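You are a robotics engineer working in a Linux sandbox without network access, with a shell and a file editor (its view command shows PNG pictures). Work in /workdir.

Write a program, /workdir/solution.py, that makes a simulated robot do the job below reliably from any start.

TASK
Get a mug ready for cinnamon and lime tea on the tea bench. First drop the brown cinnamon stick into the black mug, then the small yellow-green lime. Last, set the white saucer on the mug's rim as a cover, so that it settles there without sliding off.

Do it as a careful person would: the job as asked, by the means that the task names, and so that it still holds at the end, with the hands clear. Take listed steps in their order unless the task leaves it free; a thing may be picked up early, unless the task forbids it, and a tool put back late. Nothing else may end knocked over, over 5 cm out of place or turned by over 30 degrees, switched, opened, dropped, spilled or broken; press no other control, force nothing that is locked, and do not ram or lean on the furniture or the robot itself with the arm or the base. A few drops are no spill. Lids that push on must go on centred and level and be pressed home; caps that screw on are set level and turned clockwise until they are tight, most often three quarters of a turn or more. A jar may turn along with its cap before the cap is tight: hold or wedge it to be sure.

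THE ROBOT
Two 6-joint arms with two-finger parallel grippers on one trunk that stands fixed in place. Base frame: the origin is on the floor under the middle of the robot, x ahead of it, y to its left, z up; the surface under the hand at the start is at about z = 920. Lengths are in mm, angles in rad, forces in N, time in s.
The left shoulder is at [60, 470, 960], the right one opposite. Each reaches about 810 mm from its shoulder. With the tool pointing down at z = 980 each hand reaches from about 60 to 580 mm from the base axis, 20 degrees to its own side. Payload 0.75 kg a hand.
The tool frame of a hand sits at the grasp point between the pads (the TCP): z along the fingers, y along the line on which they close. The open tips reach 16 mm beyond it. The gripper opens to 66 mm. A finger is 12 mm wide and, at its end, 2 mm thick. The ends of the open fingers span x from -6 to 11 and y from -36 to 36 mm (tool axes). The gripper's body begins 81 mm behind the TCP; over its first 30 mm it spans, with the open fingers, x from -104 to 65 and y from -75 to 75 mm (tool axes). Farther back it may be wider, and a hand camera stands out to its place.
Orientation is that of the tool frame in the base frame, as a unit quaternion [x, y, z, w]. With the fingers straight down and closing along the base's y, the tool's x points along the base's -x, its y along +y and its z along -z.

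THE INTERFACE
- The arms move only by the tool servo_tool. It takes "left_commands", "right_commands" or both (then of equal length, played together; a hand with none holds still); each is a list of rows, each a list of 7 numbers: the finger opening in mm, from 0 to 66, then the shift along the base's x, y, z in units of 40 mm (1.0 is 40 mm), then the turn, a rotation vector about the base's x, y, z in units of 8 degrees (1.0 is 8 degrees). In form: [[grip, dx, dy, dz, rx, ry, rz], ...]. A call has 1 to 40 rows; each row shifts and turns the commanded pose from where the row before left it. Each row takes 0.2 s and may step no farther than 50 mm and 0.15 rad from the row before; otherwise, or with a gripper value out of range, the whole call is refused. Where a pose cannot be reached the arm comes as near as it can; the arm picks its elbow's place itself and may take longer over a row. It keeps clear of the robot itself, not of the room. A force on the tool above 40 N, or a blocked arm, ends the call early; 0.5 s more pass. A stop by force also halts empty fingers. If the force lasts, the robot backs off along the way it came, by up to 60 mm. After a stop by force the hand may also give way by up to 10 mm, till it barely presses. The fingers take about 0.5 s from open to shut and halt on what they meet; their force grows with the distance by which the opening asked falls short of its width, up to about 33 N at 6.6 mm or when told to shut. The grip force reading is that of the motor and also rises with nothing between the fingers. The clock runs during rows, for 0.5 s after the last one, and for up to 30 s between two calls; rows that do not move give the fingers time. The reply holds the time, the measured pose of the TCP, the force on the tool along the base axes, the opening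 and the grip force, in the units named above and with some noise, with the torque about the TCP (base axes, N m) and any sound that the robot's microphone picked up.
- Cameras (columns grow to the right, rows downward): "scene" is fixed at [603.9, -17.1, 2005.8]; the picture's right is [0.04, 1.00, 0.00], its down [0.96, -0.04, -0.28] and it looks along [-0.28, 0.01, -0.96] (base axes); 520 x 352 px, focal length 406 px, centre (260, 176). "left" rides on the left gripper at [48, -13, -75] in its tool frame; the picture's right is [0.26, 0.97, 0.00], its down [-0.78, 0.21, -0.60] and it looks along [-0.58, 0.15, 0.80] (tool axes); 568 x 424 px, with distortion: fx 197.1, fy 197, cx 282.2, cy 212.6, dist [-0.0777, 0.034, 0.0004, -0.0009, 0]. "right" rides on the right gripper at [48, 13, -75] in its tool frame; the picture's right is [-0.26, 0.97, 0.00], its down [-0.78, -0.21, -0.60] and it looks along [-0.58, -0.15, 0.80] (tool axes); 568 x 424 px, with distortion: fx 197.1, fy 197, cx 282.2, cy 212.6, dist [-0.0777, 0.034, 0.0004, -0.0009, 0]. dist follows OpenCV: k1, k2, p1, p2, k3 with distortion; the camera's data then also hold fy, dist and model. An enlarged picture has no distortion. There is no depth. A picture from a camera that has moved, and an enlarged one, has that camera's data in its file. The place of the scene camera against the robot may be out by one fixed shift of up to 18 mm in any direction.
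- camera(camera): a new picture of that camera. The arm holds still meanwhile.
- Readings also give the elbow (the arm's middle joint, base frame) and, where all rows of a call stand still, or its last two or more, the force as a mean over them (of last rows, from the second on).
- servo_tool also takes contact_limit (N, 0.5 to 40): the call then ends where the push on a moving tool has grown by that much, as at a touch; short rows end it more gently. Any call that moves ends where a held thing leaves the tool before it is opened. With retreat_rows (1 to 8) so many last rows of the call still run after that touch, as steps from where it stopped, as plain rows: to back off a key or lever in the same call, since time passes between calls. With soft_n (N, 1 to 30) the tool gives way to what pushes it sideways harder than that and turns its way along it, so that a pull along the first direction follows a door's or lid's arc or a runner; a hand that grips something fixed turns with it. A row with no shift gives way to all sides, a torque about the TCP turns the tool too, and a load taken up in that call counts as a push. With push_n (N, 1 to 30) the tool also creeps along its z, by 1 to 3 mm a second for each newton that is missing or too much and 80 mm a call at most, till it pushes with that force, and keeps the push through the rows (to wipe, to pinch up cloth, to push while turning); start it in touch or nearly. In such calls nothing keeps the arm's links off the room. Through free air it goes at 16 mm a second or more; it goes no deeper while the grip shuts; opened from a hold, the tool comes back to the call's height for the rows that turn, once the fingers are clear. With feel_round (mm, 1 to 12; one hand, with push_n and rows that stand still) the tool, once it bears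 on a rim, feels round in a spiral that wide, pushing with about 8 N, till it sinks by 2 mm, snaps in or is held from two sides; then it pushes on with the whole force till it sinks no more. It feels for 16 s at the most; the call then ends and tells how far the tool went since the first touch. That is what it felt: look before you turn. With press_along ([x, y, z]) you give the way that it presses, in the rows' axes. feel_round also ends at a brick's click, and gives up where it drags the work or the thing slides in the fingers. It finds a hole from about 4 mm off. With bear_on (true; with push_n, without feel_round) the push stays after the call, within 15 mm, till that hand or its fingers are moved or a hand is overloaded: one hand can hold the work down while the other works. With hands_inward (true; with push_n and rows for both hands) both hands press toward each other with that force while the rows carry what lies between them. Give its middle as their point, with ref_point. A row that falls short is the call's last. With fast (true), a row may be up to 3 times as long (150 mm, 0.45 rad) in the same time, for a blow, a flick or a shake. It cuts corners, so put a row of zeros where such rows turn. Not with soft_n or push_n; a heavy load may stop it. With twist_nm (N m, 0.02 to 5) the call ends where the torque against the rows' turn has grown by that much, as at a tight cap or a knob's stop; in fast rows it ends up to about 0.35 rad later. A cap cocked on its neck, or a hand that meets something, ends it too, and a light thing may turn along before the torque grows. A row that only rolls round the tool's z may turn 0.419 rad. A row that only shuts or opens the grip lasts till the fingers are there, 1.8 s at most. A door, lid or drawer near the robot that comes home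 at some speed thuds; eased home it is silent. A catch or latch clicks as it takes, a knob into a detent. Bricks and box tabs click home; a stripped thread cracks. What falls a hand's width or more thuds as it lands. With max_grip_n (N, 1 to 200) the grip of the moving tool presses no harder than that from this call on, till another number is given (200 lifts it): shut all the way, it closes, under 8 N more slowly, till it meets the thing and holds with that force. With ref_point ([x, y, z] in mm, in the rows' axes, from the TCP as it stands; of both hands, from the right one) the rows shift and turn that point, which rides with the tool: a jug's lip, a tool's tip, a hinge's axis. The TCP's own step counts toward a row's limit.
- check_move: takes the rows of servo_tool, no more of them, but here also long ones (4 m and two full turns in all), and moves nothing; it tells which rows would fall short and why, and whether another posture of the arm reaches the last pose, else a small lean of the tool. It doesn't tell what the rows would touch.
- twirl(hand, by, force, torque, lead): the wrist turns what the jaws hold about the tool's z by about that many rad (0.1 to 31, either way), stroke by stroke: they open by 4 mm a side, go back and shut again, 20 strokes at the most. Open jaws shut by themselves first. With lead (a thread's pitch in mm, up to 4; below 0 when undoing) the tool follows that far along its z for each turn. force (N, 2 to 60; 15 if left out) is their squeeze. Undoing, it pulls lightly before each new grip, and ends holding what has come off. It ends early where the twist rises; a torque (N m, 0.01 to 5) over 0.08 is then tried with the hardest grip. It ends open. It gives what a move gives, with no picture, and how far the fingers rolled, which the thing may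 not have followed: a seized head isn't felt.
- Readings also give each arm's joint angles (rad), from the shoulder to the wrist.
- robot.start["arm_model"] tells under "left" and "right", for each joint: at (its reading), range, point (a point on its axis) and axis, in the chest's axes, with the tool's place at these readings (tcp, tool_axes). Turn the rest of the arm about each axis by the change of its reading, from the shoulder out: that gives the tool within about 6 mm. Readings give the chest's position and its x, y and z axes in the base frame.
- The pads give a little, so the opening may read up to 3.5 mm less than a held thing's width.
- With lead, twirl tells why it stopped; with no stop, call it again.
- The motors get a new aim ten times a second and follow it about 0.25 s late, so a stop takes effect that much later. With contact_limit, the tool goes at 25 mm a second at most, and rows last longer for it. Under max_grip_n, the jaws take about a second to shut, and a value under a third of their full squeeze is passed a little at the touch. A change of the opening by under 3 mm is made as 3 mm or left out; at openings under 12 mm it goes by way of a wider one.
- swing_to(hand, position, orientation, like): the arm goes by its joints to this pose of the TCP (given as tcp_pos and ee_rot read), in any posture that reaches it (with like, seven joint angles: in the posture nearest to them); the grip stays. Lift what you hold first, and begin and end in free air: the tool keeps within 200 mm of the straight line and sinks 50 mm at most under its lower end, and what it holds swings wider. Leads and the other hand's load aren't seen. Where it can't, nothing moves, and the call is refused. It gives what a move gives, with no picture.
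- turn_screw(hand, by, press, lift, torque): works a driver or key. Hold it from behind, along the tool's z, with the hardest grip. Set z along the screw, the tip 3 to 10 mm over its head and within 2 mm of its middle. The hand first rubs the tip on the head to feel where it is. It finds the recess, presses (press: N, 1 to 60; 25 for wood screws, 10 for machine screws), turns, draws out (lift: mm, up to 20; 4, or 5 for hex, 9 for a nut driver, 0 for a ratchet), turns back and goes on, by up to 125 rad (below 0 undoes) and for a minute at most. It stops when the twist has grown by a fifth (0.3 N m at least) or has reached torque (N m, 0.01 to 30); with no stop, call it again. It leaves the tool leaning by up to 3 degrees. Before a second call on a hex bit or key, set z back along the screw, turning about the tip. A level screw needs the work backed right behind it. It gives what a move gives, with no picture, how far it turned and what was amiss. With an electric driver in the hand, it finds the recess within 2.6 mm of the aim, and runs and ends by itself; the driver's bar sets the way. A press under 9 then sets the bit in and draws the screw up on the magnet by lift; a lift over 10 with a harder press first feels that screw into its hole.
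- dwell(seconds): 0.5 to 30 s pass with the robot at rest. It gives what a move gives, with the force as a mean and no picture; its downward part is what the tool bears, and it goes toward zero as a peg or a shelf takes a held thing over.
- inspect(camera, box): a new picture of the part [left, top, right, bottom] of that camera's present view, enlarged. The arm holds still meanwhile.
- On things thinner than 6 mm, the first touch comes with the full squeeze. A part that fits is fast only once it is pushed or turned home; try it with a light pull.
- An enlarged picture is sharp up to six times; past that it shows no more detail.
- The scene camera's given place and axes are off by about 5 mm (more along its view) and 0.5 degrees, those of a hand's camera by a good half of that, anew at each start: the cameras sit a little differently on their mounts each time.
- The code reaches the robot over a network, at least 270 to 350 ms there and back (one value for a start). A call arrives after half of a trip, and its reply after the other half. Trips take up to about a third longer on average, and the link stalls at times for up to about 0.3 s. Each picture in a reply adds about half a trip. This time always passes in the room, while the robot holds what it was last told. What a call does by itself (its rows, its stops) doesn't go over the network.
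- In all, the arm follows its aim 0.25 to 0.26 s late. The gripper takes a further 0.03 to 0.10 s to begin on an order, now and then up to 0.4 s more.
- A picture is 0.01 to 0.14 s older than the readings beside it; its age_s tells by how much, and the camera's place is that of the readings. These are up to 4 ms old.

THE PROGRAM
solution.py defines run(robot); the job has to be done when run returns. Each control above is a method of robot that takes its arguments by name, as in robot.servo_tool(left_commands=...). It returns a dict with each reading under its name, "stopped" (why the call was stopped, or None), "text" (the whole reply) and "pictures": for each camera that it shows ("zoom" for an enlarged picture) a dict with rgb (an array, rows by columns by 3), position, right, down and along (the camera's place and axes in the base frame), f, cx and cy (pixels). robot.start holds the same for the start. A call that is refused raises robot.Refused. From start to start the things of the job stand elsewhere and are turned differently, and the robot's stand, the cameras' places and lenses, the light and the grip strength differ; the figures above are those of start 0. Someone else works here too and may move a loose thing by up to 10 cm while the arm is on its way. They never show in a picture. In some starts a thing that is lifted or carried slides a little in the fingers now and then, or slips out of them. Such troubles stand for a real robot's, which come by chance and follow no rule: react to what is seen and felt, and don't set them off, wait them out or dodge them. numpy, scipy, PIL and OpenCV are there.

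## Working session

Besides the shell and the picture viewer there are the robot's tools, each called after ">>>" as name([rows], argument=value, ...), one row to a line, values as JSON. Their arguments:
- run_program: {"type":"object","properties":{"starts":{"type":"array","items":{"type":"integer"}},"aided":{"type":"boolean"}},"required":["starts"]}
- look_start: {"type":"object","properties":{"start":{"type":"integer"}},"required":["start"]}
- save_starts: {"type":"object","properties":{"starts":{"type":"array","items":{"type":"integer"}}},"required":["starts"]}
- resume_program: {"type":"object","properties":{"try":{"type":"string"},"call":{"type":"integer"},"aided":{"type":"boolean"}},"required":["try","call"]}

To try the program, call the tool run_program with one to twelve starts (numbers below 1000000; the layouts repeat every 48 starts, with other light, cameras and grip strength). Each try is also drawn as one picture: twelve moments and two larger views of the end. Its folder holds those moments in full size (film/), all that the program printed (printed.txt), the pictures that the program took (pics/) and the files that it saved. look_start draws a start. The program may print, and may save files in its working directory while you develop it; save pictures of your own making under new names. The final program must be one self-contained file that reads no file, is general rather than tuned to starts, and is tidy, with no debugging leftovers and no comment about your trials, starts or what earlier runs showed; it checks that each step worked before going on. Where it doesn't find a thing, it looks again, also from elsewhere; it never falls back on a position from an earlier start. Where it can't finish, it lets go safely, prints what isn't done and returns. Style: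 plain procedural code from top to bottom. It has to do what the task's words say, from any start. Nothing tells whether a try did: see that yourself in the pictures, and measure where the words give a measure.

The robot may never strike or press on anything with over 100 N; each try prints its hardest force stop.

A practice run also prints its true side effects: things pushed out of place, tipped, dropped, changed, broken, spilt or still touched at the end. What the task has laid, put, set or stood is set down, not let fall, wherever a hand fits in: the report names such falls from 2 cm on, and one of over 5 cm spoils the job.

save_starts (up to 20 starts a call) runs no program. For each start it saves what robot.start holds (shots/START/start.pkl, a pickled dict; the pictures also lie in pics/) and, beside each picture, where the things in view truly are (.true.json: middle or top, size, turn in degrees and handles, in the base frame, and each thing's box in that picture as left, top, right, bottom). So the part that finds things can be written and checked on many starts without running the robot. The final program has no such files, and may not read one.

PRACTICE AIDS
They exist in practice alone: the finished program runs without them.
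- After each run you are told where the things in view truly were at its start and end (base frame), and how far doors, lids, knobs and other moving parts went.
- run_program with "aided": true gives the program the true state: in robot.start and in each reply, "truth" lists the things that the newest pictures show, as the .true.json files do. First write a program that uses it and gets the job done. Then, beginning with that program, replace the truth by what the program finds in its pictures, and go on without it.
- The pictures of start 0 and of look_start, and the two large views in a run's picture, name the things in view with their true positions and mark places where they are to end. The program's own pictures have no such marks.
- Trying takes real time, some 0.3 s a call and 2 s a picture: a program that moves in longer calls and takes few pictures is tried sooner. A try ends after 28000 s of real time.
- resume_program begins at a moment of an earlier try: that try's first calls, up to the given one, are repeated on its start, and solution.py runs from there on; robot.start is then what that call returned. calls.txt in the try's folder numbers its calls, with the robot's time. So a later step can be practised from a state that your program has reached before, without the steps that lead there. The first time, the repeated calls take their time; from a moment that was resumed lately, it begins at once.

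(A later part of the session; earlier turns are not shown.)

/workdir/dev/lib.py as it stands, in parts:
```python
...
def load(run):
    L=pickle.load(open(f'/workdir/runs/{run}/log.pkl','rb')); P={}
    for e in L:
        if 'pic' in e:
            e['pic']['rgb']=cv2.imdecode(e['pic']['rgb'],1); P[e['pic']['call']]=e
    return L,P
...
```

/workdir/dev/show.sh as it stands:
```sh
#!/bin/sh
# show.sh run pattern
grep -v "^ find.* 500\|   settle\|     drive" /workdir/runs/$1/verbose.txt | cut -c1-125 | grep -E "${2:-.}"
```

>>> run_program(starts=[7,9,14,15,16,17,19,20,22,23,24,25], aided=true)

```text
start 7: the program ran to its end; ended at 247 s after 138 calls; force stops 0; side effects: none; picture: runs/016_start7/film.png
truly, at the start (base frame, mm): cinnamon stick middle [316.0, -166.0, 926.0], turned -16.0 degrees; mug middle [551.0, 53.0, 969.0], turned -1.0 degrees; lime middle [373.0, 71.0, 939.0], turned 19.0 degrees; saucer middle [564.0, 176.0, 928.0], turned 103.0 degrees; tea glass middle [560.0, -330.0, 966.0], turned 150.0 degrees; gas knob middle [587.0, 660.0, 962.0], turned to 0.0 degrees (shut 0.0, open 160.0); water glass middle [560.0, -730.0, 978.0], turned 0.0 degrees; coffee pot middle [643.0, 438.0, 972.0], turned -65.0 degrees; serving tray middle [645.0, -550.0, 930.0], turned 0.0 degrees
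truly, at the end (base frame, mm): mug middle [550.0, 53.0, 969.0], turned -1.0 degrees; saucer middle [532.0, 53.0, 1024.0], turned 92.0 degrees; tea glass middle [560.0, -330.0, 966.0], turned 150.0 degrees; gas knob middle [587.0, 660.0, 962.0], turned to 0.0 degrees (shut 0.0, open 160.0); water glass middle [560.0, -730.0, 978.0], turned 0.0 degrees; coffee pot middle [643.0, 438.0, 972.0], turned -65.0 degrees; serving tray middle [645.0, -550.0, 930.0], turned 0.0 degrees
truly, parts that move: gas knob turns from 0 (shut) to 160 (open) degrees: 0 at the start, 0 to 0 on the way, 0 at the end; sugar plunger slides from 0 (shut) to 12 (open) mm: -0 at the start, -0 to -0 on the way, -0 at the end; coffee plate dial turns from 0 (shut) to 160 (open) degrees: 0 at the start, 0 to 0 on the way, 0 at the end; coffee plunger slides from 0 (shut) to 12 (open) mm: -0 at the start, -0 to -0 on the way, -0 at the end
Done: the cinnamon stick and the lime are in the mug, and the saucer covers it.
calls 138 real 423s

start 9: the program ran to its end; ended at 268 s after 151 calls; force stops 0; side effects: none; picture: runs/016_start9/film.png
truly, at the start (base frame, mm): cinnamon stick middle [368.0, -219.0, 926.0], turned -96.0 degrees; mug middle [621.0, -22.0, 969.0], turned 12.0 degrees; lime middle [440.0, 24.0, 939.0], turned 178.0 degrees; saucer middle [656.0, 106.0, 928.0], turned -176.0 degrees; tea glass middle [610.0, -380.0, 966.0], turned 150.0 degrees; gas knob middle [637.0, 610.0, 962.0], turned to 0.0 degrees (shut 0.0, open 160.0)
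truly, at the end (base frame, mm): mug middle [621.0, -23.0, 969.0], turned 13.0 degrees; saucer middle [602.0, -26.0, 1024.0], turned 172.0 degrees; tea glass middle [610.0, -380.0, 966.0], turned 150.0 degrees
truly, parts that move: gas knob turns from 0 (shut) to 160 (open) degrees: 0 at the start, 0 to 0 on the way, 0 at the end; tokens drawer slides from 0 (shut) to 336 (open) mm: 0 at the start, 0 to 0 on the way, 0 at the end; spoons drawer slides from 0 (shut) to 336 (open) mm: 0 at the start, 0 to 0 on the way, 0 at the end; coffee plate dial turns from 0 (shut) to 160 (open) degrees: 0 at the start, 0 to 0 on the way, 0 at the end; coffee plunger slides from 0 (shut) to 12 (open) mm: -0 at the start, -0 to -0 on the way, -0 at the end; sugar plunger slides from 0 (shut) to 12 (open) mm: -0 at the start, -0 to -0 on the way, -0 at the end; tea plunger slides from 0 (shut) to 12 (open) mm: -0 at the start, -0 to -0 on the way, -0 at the end
Done: the cinnamon stick and the lime are in the mug, and the saucer covers it.
calls 151 real 448s

start 14: the program ran to its end; ended at 253 s after 134 calls; force stops 0; side effects: none; picture: runs/016_start14/film.png
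truly, at the start (base frame, mm): cinnamon stick middle [317.0, -223.0, 926.0], turned -178.0 degrees; mug middle [518.0, -18.0, 969.0], turned 175.0 degrees; lime middle [388.0, 21.0, 939.0], turned 137.0 degrees; saucer middle [535.0, 135.0, 928.0], turned -98.0 degrees; tea glass middle [560.0, -380.0, 966.0], turned 150.0 degrees; gas knob middle [587.0, 610.0, 962.0], turned to 0.0 degrees (shut 0.0, open 160.0); coffee pot middle [643.0, 388.0, 972.0], turned -65.0 degrees; serving tray middle [645.0, -600.0, 930.0], turned 0.0 degrees; spark button middle [595.0, 730.0, 964.0], slid to -0.0 (shut 0.0, open 4.0); water glass middle [560.0, -780.0, 978.0], turned 0.0 degrees
truly, at the end (base frame, mm): mug middle [519.0, -18.0, 969.0], turned 175.0 degrees; saucer middle [536.0, -18.0, 1024.0], turned -112.0 degrees; tea glass middle [560.0, -380.0, 966.0], turned 150.0 degrees
truly, parts that move: gas knob turns from 0 (shut) to 160 (open) degrees: 0 at the start, 0 to 0 on the way, 0 at the end; spark button slides from 0 (shut) to 4 (open) mm: -0 at the start, -0 to -0 on the way, -0 at the end; tokens drawer slides from 0 (shut) to 336 (open) mm: 0 at the start, 0 to 0 on the way, 0 at the end; sugar plunger slides from 0 (shut) to 12 (open) mm: -0 at the start, -0 to -0 on the way, -0 at the end; coffee plunger slides from 0 (shut) to 12 (open) mm: -0 at the start, -0 to -0 on the way, -0 at the end; coffee plate dial turns from 0 (shut) to 160 (open) degrees: 0 at the start, 0 to 0 on the way, 0 at the end; tea plunger slides from 0 (shut) to 12 (open) mm: -0 at the start, -0 to -0 on the way, -0 at the end
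Done: the cinnamon stick and the lime are in the mug, and the saucer covers it.
calls 134 real 416s

start 15: the program ran to its end; ended at 257 s after 142 calls; force stops 0; side effects: none; picture: runs/016_start15/film.png
truly, at the start (base frame, mm): cinnamon stick middle [523.0, -202.0, 926.0], turned 98.0 degrees; mug middle [562.0, -54.0, 969.0], turned -144.0 degrees; lime middle [394.0, -9.0, 939.0], turned -78.0 degrees; saucer middle [560.0, 148.0, 928.0], turned -34.0 degrees; gas knob middle [637.0, 560.0, 962.0], turned to 0.0 degrees (shut 0.0, open 160.0); spark button middle [645.0, 680.0, 964.0], slid to -0.0 (shut 0.0, open 4.0)
truly, at the end (base frame, mm): cinnamon stick middle [604.0, -50.0, 966.0], turned 81.0 degrees; mug middle [562.0, -54.0, 969.0], turned -144.0 degrees; saucer middle [575.0, -41.0, 1024.0], turned -49.0 degrees; tea glass middle [610.0, -430.0, 966.0], turned 150.0 degrees
truly, parts that move: gas knob turns from 0 (shut) to 160 (open) degrees: 0 at the start, 0 to 0 on the way, 0 at the end; spark button slides from 0 (shut) to 4 (open) mm: -0 at the start, -0 to -0 on the way, -0 at the end; tokens drawer slides from 0 (shut) to 336 (open) mm: 0 at the start, 0 to 0 on the way, 0 at the end; tea plunger slides from 0 (shut) to 12 (open) mm: -0 at the start, -0 to -0 on the way, -0 at the end; sugar plunger slides from 0 (shut) to 12 (open) mm: -0 at the start, -0 to -0 on the way, -0 at the end; mill crank turns from 0 (shut) to 360 (open) degrees: -0 at the start, -0 to -0 on the way, -0 at the end; spoons drawer slides from 0 (shut) to 336 (open) mm: 0 at the start, 0 to 0 on the way, 0 at the end; coffee plunger slides from 0 (shut) to 12 (open) mm: -0 at the start, -0 to -0 on the way, -0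 at the end
Done: the cinnamon stick and the lime are in the mug, and the saucer covers it.
calls 142 real 429s

start 16: the program ran to its end; ended at 257 s after 139 calls; force stops 0; side effects: none; picture: runs/016_start16/film.png
truly, at the start (base frame, mm): cinnamon stick middle [468.0, -318.0, 926.0], turned -167.0 degrees; mug middle [606.0, -125.0, 969.0], turned -8.0 degrees; lime middle [427.0, -46.0, 939.0], turned -61.0 degrees; saucer middle [518.0, 100.0, 928.0], turned 138.0 degrees; gas knob middle [587.0, 510.0, 962.0], turned to 0.0 degrees (shut 0.0, open 160.0); spark button middle [595.0, 630.0, 964.0], slid to -0.0 (shut 0.0, open 4.0); sponge middle [555.0, 702.0, 934.0]
truly, at the end (base frame, mm): mug middle [606.0, -125.0, 969.0], turned -8.0 degrees; lime middle [575.0, -128.0, 943.0], turned -134.0 degrees; saucer middle [587.0, -123.0, 1024.0], turned 122.0 degrees; tea glass middle [560.0, -480.0, 966.0], turned 150.0 degrees; gas knob middle [587.0, 510.0, 962.0], turned to 0.0 degrees (shut 0.0, open 160.0); spark button middle [595.0, 630.0, 964.0], slid to -0.0 (shut 0.0, open 4.0); tokens drawer middle [428.0, -430.0, 764.0], slid to 0.0 (shut 0.0, open 336.0); sponge middle [555.0, 702.0, 934.0]
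truly, parts that move: gas knob turns from 0 (shut) to 160 (open) degrees: 0 at the start, 0 to 0 on the way, 0 at the end; spark button slides from 0 (shut) to 4 (open) mm: -0 at the start, -0 to -0 on the way, -0 at the end; tea plunger slides from 0 (shut) to 12 (open) mm: -0 at the start, -0 to -0 on the way, -0 at the end; sugar plunger slides from 0 (shut) to 12 (open) mm: -0 at the start, -0 to -0 on the way, -0 at the end; mill crank turns from 0 (shut) to 360 (open) degrees: -0 at the start, -0 to -0 on the way, -0 at the end; coffee plunger slides from 0 (shut) to 12 (open) mm: -0 at the start, -0 to -0 on the way, -0 at the end; coffee plate dial turns from 0 (shut) to 160 (open) degrees: 0 at the start, 0 to 0 on the way, 0 at the end; tokens drawer slides from 0 (shut) to 336 (open) mm: 0 at the start, 0 to 0 on the way, 0 at the end
Done: the cinnamon stick and the lime are in the mug, and the saucer covers it.
calls 139 real 453s

start 17: the program ran to its end; ended at 379 s after 231 calls; force stops 0; side effects: none; picture: runs/016_start17/film.png
truly, at the start (base frame, mm): cinnamon stick middle [455.0, -166.0, 926.0], turned 82.0 degrees; mug middle [615.0, 99.0, 969.0], turned -157.0 degrees; lime middle [406.0, 148.0, 939.0], turned 123.0 degrees; saucer middle [654.0, 279.0, 928.0], turned 163.0 degrees
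truly, at the end (base frame, mm): mug middle [615.0, 98.0, 969.0], turned -157.0 degrees; saucer middle [630.0, 107.0, 1023.0], turned 136.0 degrees
truly, parts that move: tokens drawer slides from 0 (shut) to 336 (open) mm: 0 at the start, 0 to 0 on the way, 0 at the end; spoons drawer slides from 0 (shut) to 336 (open) mm: 0 at the start, 0 to 0 on the way, 0 at the end; tea plunger slides from 0 (shut) to 12 (open) mm: -0 at the start, -0 to -0 on the way, -0 at the end; coffee plunger slides from 0 (shut) to 12 (open) mm: -0 at the start, -0 to -0 on the way, -0 at the end; sugar plunger slides from 0 (shut) to 12 (open) mm: -0 at the start, -0 to -0 on the way, -0 at the end; gas knob turns from 0 (shut) to 160 (open) degrees: 0 at the start, 0 to 0 on the way, 0 at the end; coffee plate dial turns from 0 (shut) to 160 (open) degrees: 0 at the start, 0 to 0 on the way, 0 at the end
relay; the saucer is not where it was
Done: the cinnamon stick and the lime are in the mug, and the saucer covers it.
calls 231 real 602s

start 19: the program ran to its end; ended at 269 s after 149 calls; force stops 0; side effects: none; picture: runs/016_start19/film.png
truly, at the start (base frame, mm): cinnamon stick middle [442.0, 25.0, 926.0], turned -167.0 degrees; mug middle [625.0, 95.0, 969.0], turned -157.0 degrees; lime middle [413.0, 183.0, 939.0], turned -95.0 degrees; saucer middle [531.0, 266.0, 928.0], turned -52.0 degrees; tea glass middle [560.0, -280.0, 966.0], turned 150.0 degrees; water glass middle [560.0, -680.0, 978.0], turned 0.0 degrees; serving tray middle [645.0, -500.0, 930.0], turned 0.0 degrees
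truly, at the end (base frame, mm): mug middle [625.0, 95.0, 969.0], turned -157.0 degrees; saucer middle [642.0, 102.0, 1024.0], turned -61.0 degrees; tea glass middle [560.0, -280.0, 966.0], turned 150.0 degrees; water glass middle [560.0, -680.0, 978.0], turned 0.0 degrees; serving tray middle [645.0, -500.0, 930.0], turned 0.0 degrees; coffee pot middle [643.0, 488.0, 972.0], turned -65.0 degrees
truly, parts that move: sugar plunger slides from 0 (shut) to 12 (open) mm: -0 at the start, -0 to -0 on the way, -0 at the end; coffee plunger slides from 0 (shut) to 12 (open) mm: -0 at the start, -0 to -0 on the way, -0 at the end; tea plunger slides from 0 (shut) to 12 (open) mm: -0 at the start, -0 to -0 on the way, -0 at the end; coffee plate dial turns from 0 (shut) to 160 (open) degrees: 0 at the start, 0 to 0 on the way, 0 at the end; gas knob turns from 0 (shut) to 160 (open) degrees: 0 at the start, 0 to 0 on the way, 0 at the end
Done: the cinnamon stick and the lime are in the mug, and the saucer covers it.
calls 149 real 465s

start 20: the program ran to its end; ended at 244 s after 139 calls; force stops 0; side effects: none; picture: runs/016_start20/film.png
truly, at the start (base frame, mm): cinnamon stick middle [455.0, -122.0, 926.0], turned -4.0 degrees; mug middle [578.0, 12.0, 969.0], turned 80.0 degrees; lime middle [411.0, 146.0, 939.0], turned -77.0 degrees; saucer middle [567.0, 187.0, 928.0], turned -50.0 degrees; tea glass middle [610.0, -380.0, 966.0], turned 150.0 degrees; gas knob middle [637.0, 610.0, 962.0], turned to 0.0 degrees (shut 0.0, open 160.0)
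truly, at the end (base frame, mm): cinnamon stick middle [551.0, -10.0, 965.0], turned 98.0 degrees; mug middle [578.0, 12.0, 969.0], turned 80.0 degrees; saucer middle [575.0, -7.0, 1024.0], turned -66.0 degrees; tea glass middle [610.0, -380.0, 966.0], turned 150.0 degrees
truly, parts that move: gas knob turns from 0 (shut) to 160 (open) degrees: 0 at the start, 0 to 0 on the way, 0 at the end; tokens drawer slides from 0 (shut) to 336 (open) mm: 0 at the start, 0 to 0 on the way, 0 at the end; spoons drawer slides from 0 (shut) to 336 (open) mm: 0 at the start, 0 to 0 on the way, 0 at the end; sugar plunger slides from 0 (shut) to 12 (open) mm: -0 at the start, -0 to -0 on the way, -0 at the end; coffee plate dial turns from 0 (shut) to 160 (open) degrees: 0 at the start, 0 to 0 on the way, 0 at the end; coffee plunger slides from 0 (shut) to 12 (open) mm: -0 at the start, -0 to -0 on the way, -0 at the end
Done: the cinnamon stick and the lime are in the mug, and the saucer covers it.
calls 139 real 419s

start 22: the program ran to its end; ended at 246 s after 142 calls; force stops 0; side effects: none; picture: runs/016_start22/film.png
truly, at the start (base frame, mm): cinnamon stick middle [499.0, -216.0, 926.0], turned -58.0 degrees; mug middle [621.0, 3.0, 969.0], turned -37.0 degrees; lime middle [426.0, 149.0, 939.0], turned 70.0 degrees; saucer middle [539.0, 153.0, 928.0], turned 175.0 degrees; tea glass middle [560.0, -380.0, 966.0], turned 150.0 degrees; gas knob middle [587.0, 610.0, 962.0], turned to 0.0 degrees (shut 0.0, open 160.0); coffee pot middle [643.0, 388.0, 972.0], turned -65.0 degrees; serving tray middle [645.0, -600.0, 930.0], turned 0.0 degrees; water glass middle [560.0, -780.0, 978.0], turned 0.0 degrees; steel jug middle [693.0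, -406.0, 980.0], turned -160.0 degrees
truly, at the end (base frame, mm): mug middle [621.0, 3.0, 969.0], turned -37.0 degrees; saucer middle [600.0, 16.0, 1024.0], turned 169.0 degrees; tea glass middle [560.0, -380.0, 966.0], turned 150.0 degrees; coffee pot middle [643.0, 388.0, 972.0], turned -65.0 degrees
truly, parts that move: gas knob turns from 0 (shut) to 160 (open) degrees: 0 at the start, 0 to 0 on the way, 0 at the end; tea plunger slides from 0 (shut) to 12 (open) mm: -0 at the start, -0 to -0 on the way, -0 at the end; sugar plunger slides from 0 (shut) to 12 (open) mm: -0 at the start, -0 to -0 on the way, -0 at the end; mill crank turns from 0 (shut) to 360 (open) degrees: -0 at the start, -0 to -0 on the way, -0 at the end; coffee plate dial turns from 0 (shut) to 160 (open) degrees: 0 at the start, 0 to 0 on the way, 0 at the end; coffee plunger slides from 0 (shut) to 12 (open) mm: -0 at the start, -0 to -0 on the way, -0 at the end
Done: the cinnamon stick and the lime are in the mug, and the saucer covers it.
calls 142 real 428s

start 23: the program ran to its end; ended at 233 s after 133 calls; force stops 0; side effects: none; picture: runs/016_start23/film.png
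truly, at the start (base frame, mm): cinnamon stick middle [363.0, -256.0, 926.0], turned -54.0 degrees; mug middle [540.0, 42.0, 969.0], turned 88.0 degrees; lime middle [422.0, 193.0, 939.0], turned -166.0 degrees; saucer middle [551.0, 191.0, 928.0], turned 32.0 degrees; tea glass middle [560.0, -380.0, 966.0], turned 150.0 degrees; gas knob middle [587.0, 610.0, 962.0], turned to 0.0 degrees (shut 0.0, open 160.0); coffee pot middle [643.0, 388.0, 972.0], turned -65.0 degrees; serving tray middle [645.0, -600.0, 930.0], turned 0.0 degrees; water glass middle [560.0, -780.0, 978.0], turned 0.0 degrees
truly, at the end (base frame, mm): cinnamon stick middle [544.0, 10.0, 960.0], turned 15.0 degrees; mug middle [540.0, 42.0, 969.0], turned 88.0 degrees; saucer middle [539.0, 23.0, 1024.0], turned 18.0 degrees; tea glass middle [560.0, -380.0, 966.0], turned 150.0 degrees; gas knob middle [587.0, 610.0, 962.0], turned to 0.0 degrees (shut 0.0, open 160.0); coffee pot middle [643.0, 388.0, 972.0], turned -65.0 degrees
truly, parts that move: gas knob turns from 0 (shut) to 160 (open) degrees: 0 at the start, 0 to 0 on the way, 0 at the end; coffee plate dial turns from 0 (shut) to 160 (open) degrees: 0 at the start, 0 to 0 on the way, 0 at the end; coffee plunger slides from 0 (shut) to 12 (open) mm: -0 at the start, -0 to -0 on the way, -0 at the end; sugar plunger slides from 0 (shut) to 12 (open) mm: -0 at the start, -0 to -0 on the way, -0 at the end
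Done: the cinnamon stick and the lime are in the mug, and the saucer covers it.
calls 133 real 399s

start 24: the program ran to its end; ended at 342 s after 189 calls; force stops 0; side effects: none; picture: runs/016_start24/film.png
truly, at the start (base frame, mm): cinnamon stick middle [450.0, -170.0, 926.0], turned -128.0 degrees; mug middle [620.0, 61.0, 969.0], turned -90.0 degrees; lime middle [491.0, 102.0, 939.0], turned 100.0 degrees; saucer middle [677.0, 210.0, 928.0], turned 78.0 degrees
truly, at the end (base frame, mm): cinnamon stick middle [634.0, 58.0, 966.0], turned 116.0 degrees; mug middle [619.0, 62.0, 969.0], turned -90.0 degrees; saucer middle [620.0, 81.0, 1024.0], turned 66.0 degrees
truly, parts that move: tokens drawer slides from 0 (shut) to 336 (open) mm: 0 at the start, 0 to 0 on the way, 0 at the end; spoons drawer slides from 0 (shut) to 336 (open) mm: 0 at the start, 0 to 0 on the way, 0 at the end; coffee plunger slides from 0 (shut) to 12 (open) mm: -0 at the start, -0 to -0 on the way, -0 at the end; sugar plunger slides from 0 (shut) to 12 (open) mm: -0 at the start, -0 to -0 on the way, -0 at the end; coffee plate dial turns from 0 (shut) to 160 (open) degrees: 0 at the start, 0 to 0 on the way, 0 at the end; tea plunger slides from 0 (shut) to 12 (open) mm: -0 at the start, -0 to -0 on the way, -0 at the end
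relay; Done: the cinnamon stick and the lime are in the mug, and the saucer covers it.
calls 189 real 553s

start 25: the program ran to its end; ended at 255 s after 141 calls; force stops 0; side effects: none; picture: runs/016_start25/film.png
truly, at the start (base frame, mm): cinnamon stick middle [353.0, -61.0, 926.0], turned -160.0 degrees; mug middle [648.0, 87.0, 969.0], turned 1.0 degrees; lime middle [422.0, 8.0, 939.0], turned 125.0 degrees; saucer middle [557.0, 208.0, 928.0], turned -158.0 degrees; tea glass middle [560.0, -280.0, 966.0], turned 150.0 degrees; water glass middle [560.0, -680.0, 978.0], turned 0.0 degrees; serving tray middle [645.0, -500.0, 930.0], turned 0.0 degrees; gas knob middle [587.0, 710.0, 962.0], turned to 0.0 degrees (shut 0.0, open 160.0); coffee pot middle [643.0, 488.0, 972.0], turned -65.0 degrees
truly, at the end (base frame, mm): mug middle [648.0, 87.0, 969.0], turned 1.0 degrees; saucer middle [628.0, 87.0, 1024.0], turned -170.0 degrees; tea glass middle [560.0, -280.0, 966.0], turned 150.0 degrees; water glass middle [560.0, -680.0, 978.0], turned 0.0 degrees; serving tray middle [645.0, -500.0, 930.0], turned 0.0 degrees; coffee pot middle [643.0, 488.0, 972.0], turned -65.0 degrees
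truly, parts that move: gas knob turns from 0 (shut) to 160 (open) degrees: 0 at the start, 0 to 0 on the way, 0 at the end; tokens drawer slides from 0 (shut) to 336 (open) mm: 0 at the start, 0 to 0 on the way, 0 at the end; spoons drawer slides from 0 (shut) to 336 (open) mm: 0 at the start, 0 to 0 on the way, 0 at the end; coffee plunger slides from 0 (shut) to 12 (open) mm: -0 at the start, -0 to -0 on the way, -0 at the end; sugar plunger slides from 0 (shut) to 12 (open) mm: -0 at the start, -0 to -0 on the way, -0 at the end; coffee plate dial turns from 0 (shut) to 160 (open) degrees: 0 at the start, 0 to 0 on the way, 0 at the end; tea plunger slides from 0 (shut) to 12 (open) mm: -0 at the start, -0 to -0 on the way, -0 at the end
Done: the cinnamon stick and the lime are in the mug, and the saucer covers it.
calls 141 real 446s
```

```bash
cd /workdir; cat > dev/check.py <<'E'
import pickle,glob,sys,numpy as np,re
np.set_printoptions(precision=0,suppress=True)
for r in sorted(glob.glob('/workdir/runs/'+sys.argv[1]+'*')):
    L=pickle.load(open(r+'/log.pkl','rb')); E=[e for e in L if 'truth' in e]; t=E[-1]['truth']; m=t['mug']
    V=open(r+'/verbose.txt').read()
    F=max([int(x) for x in re.findall(r' F(\d+)',V)])
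    moved={n:int(max(np.linalg.norm((e['truth'][n]-E[0]['truth'][n])[:2]) for e in E if abs(e['truth'][n][2]-E[0]['truth'][n][2])<3)) for n in t if np.isfinite(E[0]['truth'][n][0])}
    print(r[-11:].strip('/s'),*['%s r%.0f z%.0f'%(n[:3],np.hypot(*(t[n]-m)[:2]),t[n][2]) for n in t if n!='mug'],'| F',F,'kept',V.count('KEPT'),'touch',[x for x in re.findall(r'touch \d+ (\w)\w+ past (\S+)',V) if x[0]=='F' or float(x[1])<-6],'widths',re.findall(r'\w 0 -> (\S+)',V),'moved',[(n[:3],d) for n,d in moved.items() if d>6])
E
python dev/check.py 016
```

```text
016_start14 cin r27 z966 lim r10 z944 sau r2 z1030 | F 26 kept 0 touch [] widths ['10.1', '35.5', '4.3'] moved []
016_start15 cin r28 z966 lim r13 z944 sau r3 z1030 | F 31 kept 0 touch [] widths ['9.9', '37.4', '5.4'] moved []
016_start16 cin r17 z961 lim r14 z943 sau r1 z1030 | F 29 kept 0 touch [] widths ['10.5', '35.1', '3.1'] moved []
016_start17 cin r29 z966 lim r12 z944 sau r3 z1029 | F 33 kept 0 touch [] widths ['10.0', '10.3', '36.2', '4.1'] moved [('cin', 152), ('sau', 73)]
016_start19 cin r9 z959 lim r13 z942 sau r0 z1030 | F 31 kept 0 touch [] widths ['10.4', '37.4', '3.4'] moved []
016_start20 cin r24 z965 lim r5 z942 sau r1 z1030 | F 27 kept 0 touch [('T', '-7.2')] widths ['10.3', '37.8', '3.5'] moved []
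016_start22 cin r28 z966 lim r5 z945 sau r7 z1030 | F 31 kept 0 touch [] widths ['10.2', '35.4', '3.4'] moved []
016_start23 cin r15 z960 lim r11 z943 sau r1 z1030 | F 30 kept 0 touch [] widths ['10.3', '37.3', '5.8'] moved []
016_start24 cin r27 z966 lim r2 z944 sau r1 z1030 | F 33 kept 0 touch [] widths ['10.1', '10.2', '36.7', '3.2'] moved [('cin', 139)]
016_start25 cin r13 z959 lim r11 z945 sau r2 z1030 | F 28 kept 0 touch [] widths ['9.8', '36.4', '3.6'] moved []
016_start7 cin r16 z961 lim r10 z944 sau r0 z1030 | F 33 kept 0 touch [] widths ['9.8', '36.2', '3.6'] moved []
016_start9 cin r27 z966 lim r17 z946 sau r2 z1030 | F 32 kept 0 touch [] widths ['10.4', '35.2', '3.4'] moved []
```

>>> run_program(starts=[26,27,28,29,30,31,57,59,65,72,105,113], aided=true)

```text
start 26: the program ran to its end; ended at 284 s after 163 calls; force stops 0; side effects: none; picture: runs/017_start26/film.png
truly, at the start (base frame, mm): cinnamon stick middle [485.0, -221.0, 926.0], turned 78.0 degrees; mug middle [524.0, -14.0, 969.0], turned 168.0 degrees; lime middle [282.0, -28.0, 939.0], turned -67.0 degrees; saucer middle [548.0, 149.0, 928.0], turned -40.0 degrees; tea glass middle [560.0, -380.0, 966.0], turned 150.0 degrees; gas knob middle [587.0, 610.0, 962.0], turned to 0.0 degrees (shut 0.0, open 160.0); coffee pot middle [643.0, 388.0, 972.0], turned -65.0 degrees; serving tray middle [645.0, -600.0, 930.0], turned 0.0 degrees; tokens drawer middle [428.0, -330.0, 764.0], slid to 0.0 (shut 0.0, open 336.0); water glass middle [560.0, -780.0, 978.0], turned 0.0 degrees
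truly, at the end (base frame, mm): cinnamon stick middle [555.0, -43.0, 966.0], turned 40.0 degrees; mug middle [524.0, -14.0, 969.0], turned 168.0 degrees; saucer middle [544.0, -17.0, 1024.0], turned -66.0 degrees; tea glass middle [560.0, -380.0, 966.0], turned 150.0 degrees; gas knob middle [587.0, 610.0, 962.0], turned to 0.0 degrees (shut 0.0, open 160.0); coffee pot middle [643.0, 388.0, 972.0], turned -65.0 degrees
truly, parts that move: gas knob turns from 0 (shut) to 160 (open) degrees: 0 at the start, 0 to 0 on the way, 0 at the end; tokens drawer slides from 0 (shut) to 336 (open) mm: 0 at the start, 0 to 0 on the way, 0 at the end; tea plunger slides from 0 (shut) to 12 (open) mm: -0 at the start, -0 to -0 on the way, -0 at the end; mill crank turns from 0 (shut) to 360 (open) degrees: -0 at the start, -0 to -0 on the way, -0 at the end; spoons drawer slides from 0 (shut) to 336 (open) mm: 0 at the start, 0 to 0 on the way, 0 at the end; coffee plate dial turns from 0 (shut) to 160 (open) degrees: 0 at the start, 0 to 0 on the way, 0 at the end; coffee plunger slides from 0 (shut) to 12 (open) mm: -0 at the start, -0 to -0 on the way, -0 at the end; sugar plunger slides from 0 (shut) to 12 (open) mm: -0 at the start, -0 to -0 on the way, -0 at the end
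the saucer is not where it was
Done: the cinnamon stick and the lime are in the mug, and the saucer covers it.
calls 163 real 411s

start 27: the program ran to its end; ended at 249 s after 141 calls; force stops 0; side effects: none; picture: runs/017_start27/film.png
truly, at the start (base frame, mm): cinnamon stick middle [353.0, 13.0, 926.0], turned 157.0 degrees; mug middle [520.0, 61.0, 969.0], turned -90.0 degrees; lime middle [307.0, 178.0, 939.0], turned -67.0 degrees; saucer middle [557.0, 195.0, 928.0], turned -96.0 degrees; tea glass middle [560.0, -280.0, 966.0], turned 150.0 degrees; water glass middle [560.0, -680.0, 978.0], turned 0.0 degrees; serving tray middle [645.0, -500.0, 930.0], turned 0.0 degrees
truly, at the end (base frame, mm): mug middle [520.0, 61.0, 969.0], turned -90.0 degrees; saucer middle [522.0, 82.0, 1024.0], turned -109.0 degrees; tea glass middle [560.0, -280.0, 966.0], turned 150.0 degrees; water glass middle [560.0, -680.0, 978.0], turned 0.0 degrees; serving tray middle [645.0, -500.0, 930.0], turned 0.0 degrees; coffee pot middle [643.0, 488.0, 972.0], turned -65.0 degrees
truly, parts that move: tokens drawer slides from 0 (shut) to 336 (open) mm: 0 at the start, 0 to 0 on the way, 0 at the end; coffee plunger slides from 0 (shut) to 12 (open) mm: -0 at the start, -0 to -0 on the way, -0 at the end; sugar plunger slides from 0 (shut) to 12 (open) mm: -0 at the start, -0 to -0 on the way, -0 at the end; coffee plate dial turns from 0 (shut) to 160 (open) degrees: 0 at the start, 0 to 0 on the way, 0 at the end; tea plunger slides from 0 (shut) to 12 (open) mm: -0 at the start, -0 to -0 on the way, -0 at the end; spoons drawer slides from 0 (shut) to 336 (open) mm: 0 at the start, 0 to 0 on the way, 0 at the end
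Done: the cinnamon stick and the lime are in the mug, and the saucer covers it.
calls 141 real 361s

start 28: the program ran to its end; ended at 266 s after 158 calls; force stops 0; side effects: none; picture: runs/017_start28/film.png
truly, at the start (base frame, mm): cinnamon stick middle [349.0, -231.0, 926.0], turned 135.0 degrees; mug middle [601.0, 17.0, 969.0], turned -175.0 degrees; lime middle [426.0, 58.0, 939.0], turned -72.0 degrees; saucer middle [522.0, 180.0, 928.0], turned -18.0 degrees; tea glass middle [560.0, -380.0, 966.0], turned 150.0 degrees; gas knob middle [587.0, 610.0, 962.0], turned to 0.0 degrees (shut 0.0, open 160.0); coffee pot middle [643.0, 388.0, 972.0], turned -65.0 degrees; spark button middle [595.0, 730.0, 964.0], slid to -0.0 (shut 0.0, open 4.0); serving tray middle [645.0, -600.0, 930.0], turned 0.0 degrees
truly, at the end (base frame, mm): mug middle [602.0, 17.0, 969.0], turned -175.0 degrees; saucer middle [619.0, 19.0, 1024.0], turned -21.0 degrees; tea glass middle [560.0, -380.0, 966.0], turned 150.0 degrees; coffee pot middle [643.0, 388.0, 972.0], turned -65.0 degrees
truly, parts that move: gas knob turns from 0 (shut) to 160 (open) degrees: 0 at the start, 0 to 0 on the way, 0 at the end; spark button slides from 0 (shut) to 4 (open) mm: -0 at the start, -0 to -0 on the way, -0 at the end; coffee plunger slides from 0 (shut) to 12 (open) mm: -0 at the start, -0 to -0 on the way, -0 at the end; sugar plunger slides from 0 (shut) to 12 (open) mm: -0 at the start, -0 to -0 on the way, -0 at the end; coffee plate dial turns from 0 (shut) to 160 (open) degrees: 0 at the start, 0 to 0 on the way, 0 at the end; tea plunger slides from 0 (shut) to 12 (open) mm: -0 at the start, -0 to -0 on the way, -0 at the end
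Done: the cinnamon stick and the lime are in the mug, and the saucer covers it.
calls 158 real 388s

start 29: the program ran to its end; ended at 235 s after 133 calls; force stops 0; side effects: none; picture: runs/017_start29/film.png
truly, at the start (base frame, mm): cinnamon stick middle [298.0, -141.0, 926.0], turned -109.0 degrees; mug middle [528.0, -22.0, 969.0], turned -165.0 degrees; lime middle [261.0, 93.0, 939.0], turned -102.0 degrees; saucer middle [542.0, 104.0, 928.0], turned 169.0 degrees; tea glass middle [560.0, -380.0, 966.0], turned 150.0 degrees; gas knob middle [587.0, 610.0, 962.0], turned to 0.0 degrees (shut 0.0, open 160.0); coffee pot middle [643.0, 388.0, 972.0], turned -65.0 degrees; serving tray middle [645.0, -600.0, 930.0], turned 0.0 degrees; water glass middle [560.0, -780.0, 978.0], turned 0.0 degrees; steel jug middle [693.0, -406.0, 980.0], turned -160.0 degrees
truly, at the end (base frame, mm): cinnamon stick middle [559.0, -42.0, 966.0], turned -149.0 degrees; mug middle [528.0, -22.0, 969.0], turned -165.0 degrees; saucer middle [546.0, -15.0, 1024.0], turned 162.0 degrees; tea glass middle [560.0, -380.0, 966.0], turned 150.0 degrees; gas knob middle [587.0, 610.0, 962.0], turned to 0.0 degrees (shut 0.0, open 160.0); coffee pot middle [643.0, 388.0, 972.0], turned -65.0 degrees
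truly, parts that move: gas knob turns from 0 (shut) to 160 (open) degrees: 0 at the start, 0 to 0 on the way, 0 at the end; coffee plate dial turns from 0 (shut) to 160 (open) degrees: 0 at the start, 0 to 0 on the way, 0 at the end; spoons drawer slides from 0 (shut) to 336 (open) mm: 0 at the start, 0 to 0 on the way, 0 at the end; tokens drawer slides from 0 (shut) to 336 (open) mm: 0 at the start, 0 to 0 on the way, 0 at the end; sugar plunger slides from 0 (shut) to 12 (open) mm: -0 at the start, -0 to -0 on the way, -0 at the end; coffee plunger slides from 0 (shut) to 12 (open) mm: -0 at the start, -0 to -0 on the way, -0 at the end; tea plunger slides from 0 (shut) to 12 (open) mm: -0 at the start, -0 to -0 on the way, -0 at the end
Done: the cinnamon stick and the lime are in the mug, and the saucer covers it.
calls 133 real 335s

start 30: the program ran to its end; ended at 254 s after 148 calls; force stops 0; side effects: none; picture: runs/017_start30/film.png
truly, at the start (base frame, mm): cinnamon stick middle [425.0, -204.0, 926.0], turned 106.0 degrees; mug middle [644.0, 27.0, 969.0], turned 6.0 degrees; lime middle [539.0, 23.0, 939.0], turned -112.0 degrees; saucer middle [594.0, 203.0, 928.0], turned -66.0 degrees; tea glass middle [610.0, -330.0, 966.0], turned 150.0 degrees; gas knob middle [637.0, 660.0, 962.0], turned to 0.0 degrees (shut 0.0, open 160.0); water glass middle [610.0, -730.0, 978.0], turned 0.0 degrees
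truly, at the end (base frame, mm): mug middle [643.0, 27.0, 969.0], turned 6.0 degrees; lime middle [639.0, 27.0, 974.0], turned 107.0 degrees; saucer middle [622.0, 27.0, 1024.0], turned -74.0 degrees; tea glass middle [610.0, -330.0, 966.0], turned 150.0 degrees
truly, parts that move: gas knob turns from 0 (shut) to 160 (open) degrees: 0 at the start, 0 to 0 on the way, 0 at the end; tokens drawer slides from 0 (shut) to 336 (open) mm: 0 at the start, 0 to 0 on the way, 0 at the end; spoons drawer slides from 0 (shut) to 336 (open) mm: 0 at the start, 0 to 0 on the way, 0 at the end; coffee plate dial turns from 0 (shut) to 160 (open) degrees: 0 at the start, 0 to 0 on the way, 0 at the end; coffee plunger slides from 0 (shut) to 12 (open) mm: -0 at the start, -0 to -0 on the way, -0 at the end; sugar plunger slides from 0 (shut) to 12 (open) mm: -0 at the start, -0 to -0 on the way, -0 at the end; tea plunger slides from 0 (shut) to 12 (open) mm: -0 at the start, -0 to -0 on the way, -0 at the end
Done: the cinnamon stick and the lime are in the mug, and the saucer covers it.
calls 148 real 374s

start 31: the program ran to its end; ended at 239 s after 129 calls; force stops 0; side effects: none; picture: runs/017_start31/film.png
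truly, at the start (base frame, mm): cinnamon stick middle [400.0, -189.0, 926.0], turned 112.0 degrees; mug middle [520.0, 61.0, 969.0], turned -90.0 degrees; lime middle [413.0, 49.0, 939.0], turned 15.0 degrees; saucer middle [549.0, 217.0, 928.0], turned -41.0 degrees; tea glass middle [560.0, -280.0, 966.0], turned 150.0 degrees; water glass middle [560.0, -680.0, 978.0], turned 0.0 degrees; serving tray middle [645.0, -500.0, 930.0], turned 0.0 degrees; coffee pot middle [643.0, 488.0, 972.0], turned -65.0 degrees; gas knob middle [587.0, 710.0, 962.0], turned to 0.0 degrees (shut 0.0, open 160.0)
truly, at the end (base frame, mm): mug middle [520.0, 62.0, 969.0], turned -90.0 degrees; saucer middle [519.0, 80.0, 1024.0], turned -54.0 degrees; tea glass middle [560.0, -280.0, 966.0], turned 150.0 degrees; water glass middle [560.0, -680.0, 978.0], turned 0.0 degrees; serving tray middle [645.0, -500.0, 930.0], turned 0.0 degrees; gas knob middle [587.0, 710.0, 962.0], turned to 0.0 degrees (shut 0.0, open 160.0); coffee pot middle [643.0, 488.0, 972.0], turned -65.0 degrees
truly, parts that move: gas knob turns from 0 (shut) to 160 (open) degrees: 0 at the start, 0 to 0 on the way, 0 at the end; tea plunger slides from 0 (shut) to 12 (open) mm: -0 at the start, -0 to -0 on the way, -0 at the end; sugar plunger slides from 0 (shut) to 12 (open) mm: -0 at the start, -0 to -0 on the way, -0 at the end; coffee plunger slides from 0 (shut) to 12 (open) mm: -0 at the start, -0 to -0 on the way, -0 at the end; coffee plate dial turns from 0 (shut) to 160 (open) degrees: 0 at the start, 0 to 0 on the way, 0 at the end
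Done: the cinnamon stick and the lime are in the mug, and the saucer covers it.
calls 129 real 334s

start 57: the program ran to its end; ended at 261 s after 146 calls; force stops 0; side effects: none; picture: runs/017_start57/film.png
truly, at the start (base frame, mm): cinnamon stick middle [368.0, -219.0, 926.0], turned -96.0 degrees; mug middle [621.0, -22.0, 969.0], turned 12.0 degrees; lime middle [440.0, 24.0, 939.0], turned 178.0 degrees; saucer middle [656.0, 106.0, 928.0], turned -176.0 degrees; tea glass middle [610.0, -380.0, 966.0], turned 150.0 degrees; gas knob middle [637.0, 610.0, 962.0], turned to 0.0 degrees (shut 0.0, open 160.0)
truly, at the end (base frame, mm): cinnamon stick middle [613.0, -33.0, 960.0], turned -121.0 degrees; mug middle [621.0, -22.0, 969.0], turned 12.0 degrees; saucer middle [600.0, -25.0, 1024.0], turned 171.0 degrees; tea glass middle [610.0, -380.0, 966.0], turned 150.0 degrees; gas knob middle [637.0, 610.0, 962.0], turned to 0.0 degrees (shut 0.0, open 160.0)
truly, parts that move: gas knob turns from 0 (shut) to 160 (open) degrees: 0 at the start, 0 to 0 on the way, 0 at the end; tokens drawer slides from 0 (shut) to 336 (open) mm: 0 at the start, 0 to 0 on the way, 0 at the end; spoons drawer slides from 0 (shut) to 336 (open) mm: 0 at the start, 0 to 0 on the way, 0 at the end; coffee plate dial turns from 0 (shut) to 160 (open) degrees: 0 at the start, 0 to 0 on the way, 0 at the end; coffee plunger slides from 0 (shut) to 12 (open) mm: -0 at the start, -0 to -0 on the way, -0 at the end; sugar plunger slides from 0 (shut) to 12 (open) mm: -0 at the start, -0 to -0 on the way, -0 at the end; tea plunger slides from 0 (shut) to 12 (open) mm: -0 at the start, -0 to -0 on the way, -0 at the end
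Done: the cinnamon stick and the lime are in the mug, and the saucer covers it.
calls 146 real 364s

start 59: the program ran to its end; ended at 336 s after 196 calls; force stops 0; side effects: none; picture: runs/017_start59/film.png
truly, at the start (base frame, mm): cinnamon stick middle [512.0, -149.0, 926.0], turned 138.0 degrees; mug middle [615.0, 70.0, 969.0], turned 152.0 degrees; lime middle [426.0, 153.0, 939.0], turned 130.0 degrees; saucer middle [586.0, 246.0, 928.0], turned 120.0 degrees; tea glass middle [610.0, -330.0, 966.0], turned 150.0 degrees; water glass middle [610.0, -730.0, 978.0], turned 0.0 degrees
truly, at the end (base frame, mm): cinnamon stick middle [659.0, 60.0, 966.0], turned -37.0 degrees; mug middle [614.0, 70.0, 969.0], turned 152.0 degrees; saucer middle [630.0, 59.0, 1024.0], turned 108.0 degrees
truly, parts that move: gas knob turns from 0 (shut) to 160 (open) degrees: 0 at the start, 0 to 0 on the way, 0 at the end; tokens drawer slides from 0 (shut) to 336 (open) mm: 0 at the start, 0 to 0 on the way, 0 at the end; spoons drawer slides from 0 (shut) to 336 (open) mm: 0 at the start, 0 to 0 on the way, 0 at the end; sugar plunger slides from 0 (shut) to 12 (open) mm: -0 at the start, -0 to -0 on the way, -0 at the end; coffee plunger slides from 0 (shut) to 12 (open) mm: -0 at the start, -0 to -0 on the way, -0 at the end; coffee plate dial turns from 0 (shut) to 160 (open) degrees: 0 at the start, 0 to 0 on the way, 0 at the end; tea plunger slides from 0 (shut) to 12 (open) mm: -0 at the start, -0 to -0 on the way, -0 at the end
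relay; Done: the cinnamon stick and the lime are in the mug, and the saucer covers it.
calls 196 real 458s

start 65: the program ran to its end; ended at 366 s after 210 calls; force stops 0; side effects: none; picture: runs/017_start65/film.png
truly, at the start (base frame, mm): cinnamon stick middle [455.0, -166.0, 926.0], turned 82.0 degrees; mug middle [615.0, 99.0, 969.0], turned -157.0 degrees; lime middle [406.0, 148.0, 939.0], turned 123.0 degrees; saucer middle [654.0, 279.0, 928.0], turned 163.0 degrees
truly, at the end (base frame, mm): mug middle [615.0, 98.0, 969.0], turned -157.0 degrees; saucer middle [632.0, 105.0, 1024.0], turned 140.0 degrees
truly, parts that move: tokens drawer slides from 0 (shut) to 336 (open) mm: 0 at the start, 0 to 0 on the way, 0 at the end; spoons drawer slides from 0 (shut) to 336 (open) mm: 0 at the start, 0 to 0 on the way, 0 at the end; tea plunger slides from 0 (shut) to 12 (open) mm: -0 at the start, -0 to -0 on the way, -0 at the end; coffee plunger slides from 0 (shut) to 12 (open) mm: -0 at the start, -0 to -0 on the way, -0 at the end; gas knob turns from 0 (shut) to 160 (open) degrees: 0 at the start, 0 to 0 on the way, 0 at the end; coffee plate dial turns from 0 (shut) to 160 (open) degrees: 0 at the start, 0 to 0 on the way, 0 at the end; sugar plunger slides from 0 (shut) to 12 (open) mm: -0 at the start, -0 to -0 on the way, -0 at the end
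relay; the saucer is not where it was
Done: the cinnamon stick and the lime are in the mug, and the saucer covers it.
calls 210 real 502s

start 72: the program ran to its end; ended at 342 s after 185 calls; force stops 0; side effects: none; picture: runs/017_start72/film.png
truly, at the start (base frame, mm): cinnamon stick middle [450.0, -170.0, 926.0], turned -128.0 degrees; mug middle [620.0, 61.0, 969.0], turned -90.0 degrees; lime middle [491.0, 102.0, 939.0], turned 100.0 degrees; saucer middle [677.0, 210.0, 928.0], turned 78.0 degrees
truly, at the end (base frame, mm): cinnamon stick middle [642.0, 97.0, 966.0], turned 28.0 degrees; mug middle [620.0, 61.0, 969.0], turned -90.0 degrees; saucer middle [618.0, 81.0, 1023.0], turned 64.0 degrees
truly, parts that move: tokens drawer slides from 0 (shut) to 336 (open) mm: 0 at the start, 0 to 0 on the way, 0 at the end; spoons drawer slides from 0 (shut) to 336 (open) mm: 0 at the start, 0 to 0 on the way, 0 at the end; coffee plunger slides from 0 (shut) to 12 (open) mm: -0 at the start, -0 to -0 on the way, -0 at the end; sugar plunger slides from 0 (shut) to 12 (open) mm: -0 at the start, -0 to -0 on the way, -0 at the end; coffee plate dial turns from 0 (shut) to 160 (open) degrees: 0 at the start, 0 to 0 on the way, 0 at the end; tea plunger slides from 0 (shut) to 12 (open) mm: -0 at the start, -0 to -0 on the way, -0 at the end
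relay; Done: the cinnamon stick and the lime are in the mug, and the saucer covers it.
calls 185 real 465s

start 105: the program ran to its end; ended at 262 s after 154 calls; force stops 0; side effects: none; picture: runs/017_start105/film.png
truly, at the start (base frame, mm): cinnamon stick middle [368.0, -219.0, 926.0], turned -96.0 degrees; mug middle [621.0, -22.0, 969.0], turned 12.0 degrees; lime middle [440.0, 24.0, 939.0], turned 178.0 degrees; saucer middle [656.0, 106.0, 928.0], turned -176.0 degrees; tea glass middle [610.0, -380.0, 966.0], turned 150.0 degrees; gas knob middle [637.0, 610.0, 962.0], turned to 0.0 degrees (shut 0.0, open 160.0)
truly, at the end (base frame, mm): cinnamon stick middle [588.0, -31.0, 962.0], turned -81.0 degrees; mug middle [621.0, -23.0, 969.0], turned 12.0 degrees; saucer middle [596.0, -22.0, 1025.0], turned 171.0 degrees; tea glass middle [610.0, -380.0, 966.0], turned 150.0 degrees
truly, parts that move: gas knob turns from 0 (shut) to 160 (open) degrees: 0 at the start, 0 to 0 on the way, 0 at the end; tokens drawer slides from 0 (shut) to 336 (open) mm: 0 at the start, 0 to 0 on the way, 0 at the end; spoons drawer slides from 0 (shut) to 336 (open) mm: 0 at the start, 0 to 0 on the way, 0 at the end; coffee plunger slides from 0 (shut) to 12 (open) mm: -0 at the start, -0 to -0 on the way, -0 at the end; coffee plate dial turns from 0 (shut) to 160 (open) degrees: 0 at the start, 0 to 0 on the way, 0 at the end; sugar plunger slides from 0 (shut) to 12 (open) mm: -0 at the start, -0 to -0 on the way, -0 at the end; tea plunger slides from 0 (shut) to 12 (open) mm: -0 at the start, -0 to -0 on the way, -0 at the end
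Done: the cinnamon stick and the lime are in the mug, and the saucer covers it.
calls 154 real 369s

start 113: the program ran to its end; ended at 336 s after 194 calls; force stops 0; side effects: none; picture: runs/017_start113/film.png
truly, at the start (base frame, mm): cinnamon stick middle [455.0, -166.0, 926.0], turned 82.0 degrees; mug middle [615.0, 99.0, 969.0], turned -157.0 degrees; lime middle [406.0, 148.0, 939.0], turned 123.0 degrees; saucer middle [654.0, 279.0, 928.0], turned 163.0 degrees
truly, at the end (base frame, mm): cinnamon stick middle [643.0, 99.0, 960.0], turned -121.0 degrees; mug middle [615.0, 99.0, 969.0], turned -157.0 degrees; saucer middle [629.0, 106.0, 1023.0], turned 142.0 degrees
truly, parts that move: tokens drawer slides from 0 (shut) to 336 (open) mm: 0 at the start, 0 to 0 on the way, 0 at the end; spoons drawer slides from 0 (shut) to 336 (open) mm: 0 at the start, 0 to 0 on the way, 0 at the end; sugar plunger slides from 0 (shut) to 12 (open) mm: -0 at the start, -0 to -0 on the way, -0 at the end; coffee plate dial turns from 0 (shut) to 160 (open) degrees: 0 at the start, 0 to 0 on the way, 0 at the end; tea plunger slides from 0 (shut) to 12 (open) mm: -0 at the start, -0 to -0 on the way, -0 at the end; coffee plunger slides from 0 (shut) to 12 (open) mm: -0 at the start, -0 to -0 on the way, -0 at the end; gas knob turns from 0 (shut) to 160 (open) degrees: 0 at the start, 0 to 0 on the way, 0 at the end
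relay; Done: the cinnamon stick and the lime are in the mug, and the saucer covers it.
calls 194 real 461s
```

```bash
cd /workdir; python dev/check.py 017; sh dev/show.sh 016_start22 | sed -n '/^PICKED.*saucer/,$p'; sh dev/show.sh 016_start22 "saucer 20" | head -1
```

```text
17_start105 cin r16 z962 lim r13 z946 sau r9 z1031 | F 34 kept 0 touch [] widths ['10.2', '33.6', '3.3'] moved []
17_start113 cin r13 z960 lim r9 z945 sau r3 z1029 | F 32 kept 0 touch [] widths ['9.9', '10.2', '36.6', '4.8'] moved [('cin', 146)]
017_start26 cin r29 z966 lim r8 z945 sau r3 z1030 | F 28 kept 0 touch [] widths ['10.0', '36.0', '3.6'] moved [('sau', 80)]
017_start27 cin r27 z966 lim r13 z945 sau r4 z1030 | F 29 kept 0 touch [('T', '-7.3')] widths ['9.9', '36.7', '5.1'] moved []
017_start28 cin r14 z960 lim r9 z942 sau r1 z1030 | F 30 kept 0 touch [] widths ['10.4', '36.6', '5.6'] moved []
017_start29 cin r28 z966 lim r6 z944 sau r2 z1030 | F 29 kept 0 touch [] widths ['10.1', '38.7', '3.4'] moved []
017_start30 cin r3 z957 lim r14 z974 sau r4 z1030 | F 30 kept 0 touch [] widths ['10.1', '36.5', '3.4'] moved []
017_start31 cin r28 z966 lim r2 z944 sau r1 z1030 | F 31 kept 0 touch [] widths ['10.1', '36.5', '3.6'] moved []
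017_start57 cin r12 z960 lim r14 z943 sau r3 z1030 | F 31 kept 0 touch [] widths ['10.5', '33.7', '3.7'] moved []
017_start59 cin r29 z966 lim r12 z942 sau r3 z1030 | F 31 kept 0 touch [] widths ['10.3', '10.3', '33.2', '3.8'] moved [('cin', 159)]
017_start65 cin r18 z964 lim r12 z946 sau r0 z1030 | F 33 kept 0 touch [] widths ['9.9', '10.1', '36.5', '3.8'] moved [('cin', 151), ('sau', 82)]
017_start72 cin r28 z966 lim r5 z946 sau r3 z1029 | F 31 kept 0 touch [] widths ['10.1', '10.1', '37.0', '3.6'] moved [('cin', 141)]
PICKED 116 left saucer
held 117 [  2.2 -20.7  40.6] [ -0.9 -86.2 -50.7] 
 find 120 mug 30 [ 1.8 -7.7 -0.1] way [ -0.1  -0.3 100. ]
 find 121 saucer 45 [ 1.9 -8.6  3. ] way [ -0.1   0.2 100. ]
held 122 [  2.7 -20.7  45.4] [ -1.5 -86.3 -50.5] 
 find 126 saucer 20 [ 2.6 -7.   4. ] way [ -1.4  -0.  100. ]
held 127 [  3.4 -20.   45.9] [ -1.1 -86.5 -50.2] 
 find 131 saucer 20 [ 1.9 -6.8  3.2] way [ -1.1   2.  100. ]
held 132 [  2.8 -20.4  45.6] [ -1.5 -86.5 -50.2] 
 find 136 saucer 20 [ 2.4 -7.2  3.5] way [ -1.3   1.6 100. ]
grip 137 left 16 -> 16.0
 find 142 saucer 30 [ 3.  -7.1  4.6] way [ 9.9 -4.1 99.4]
 find 99 saucer 20 [ 2.3 -8.5  5.3] way [ -2.2  -0.3 100. ]
```

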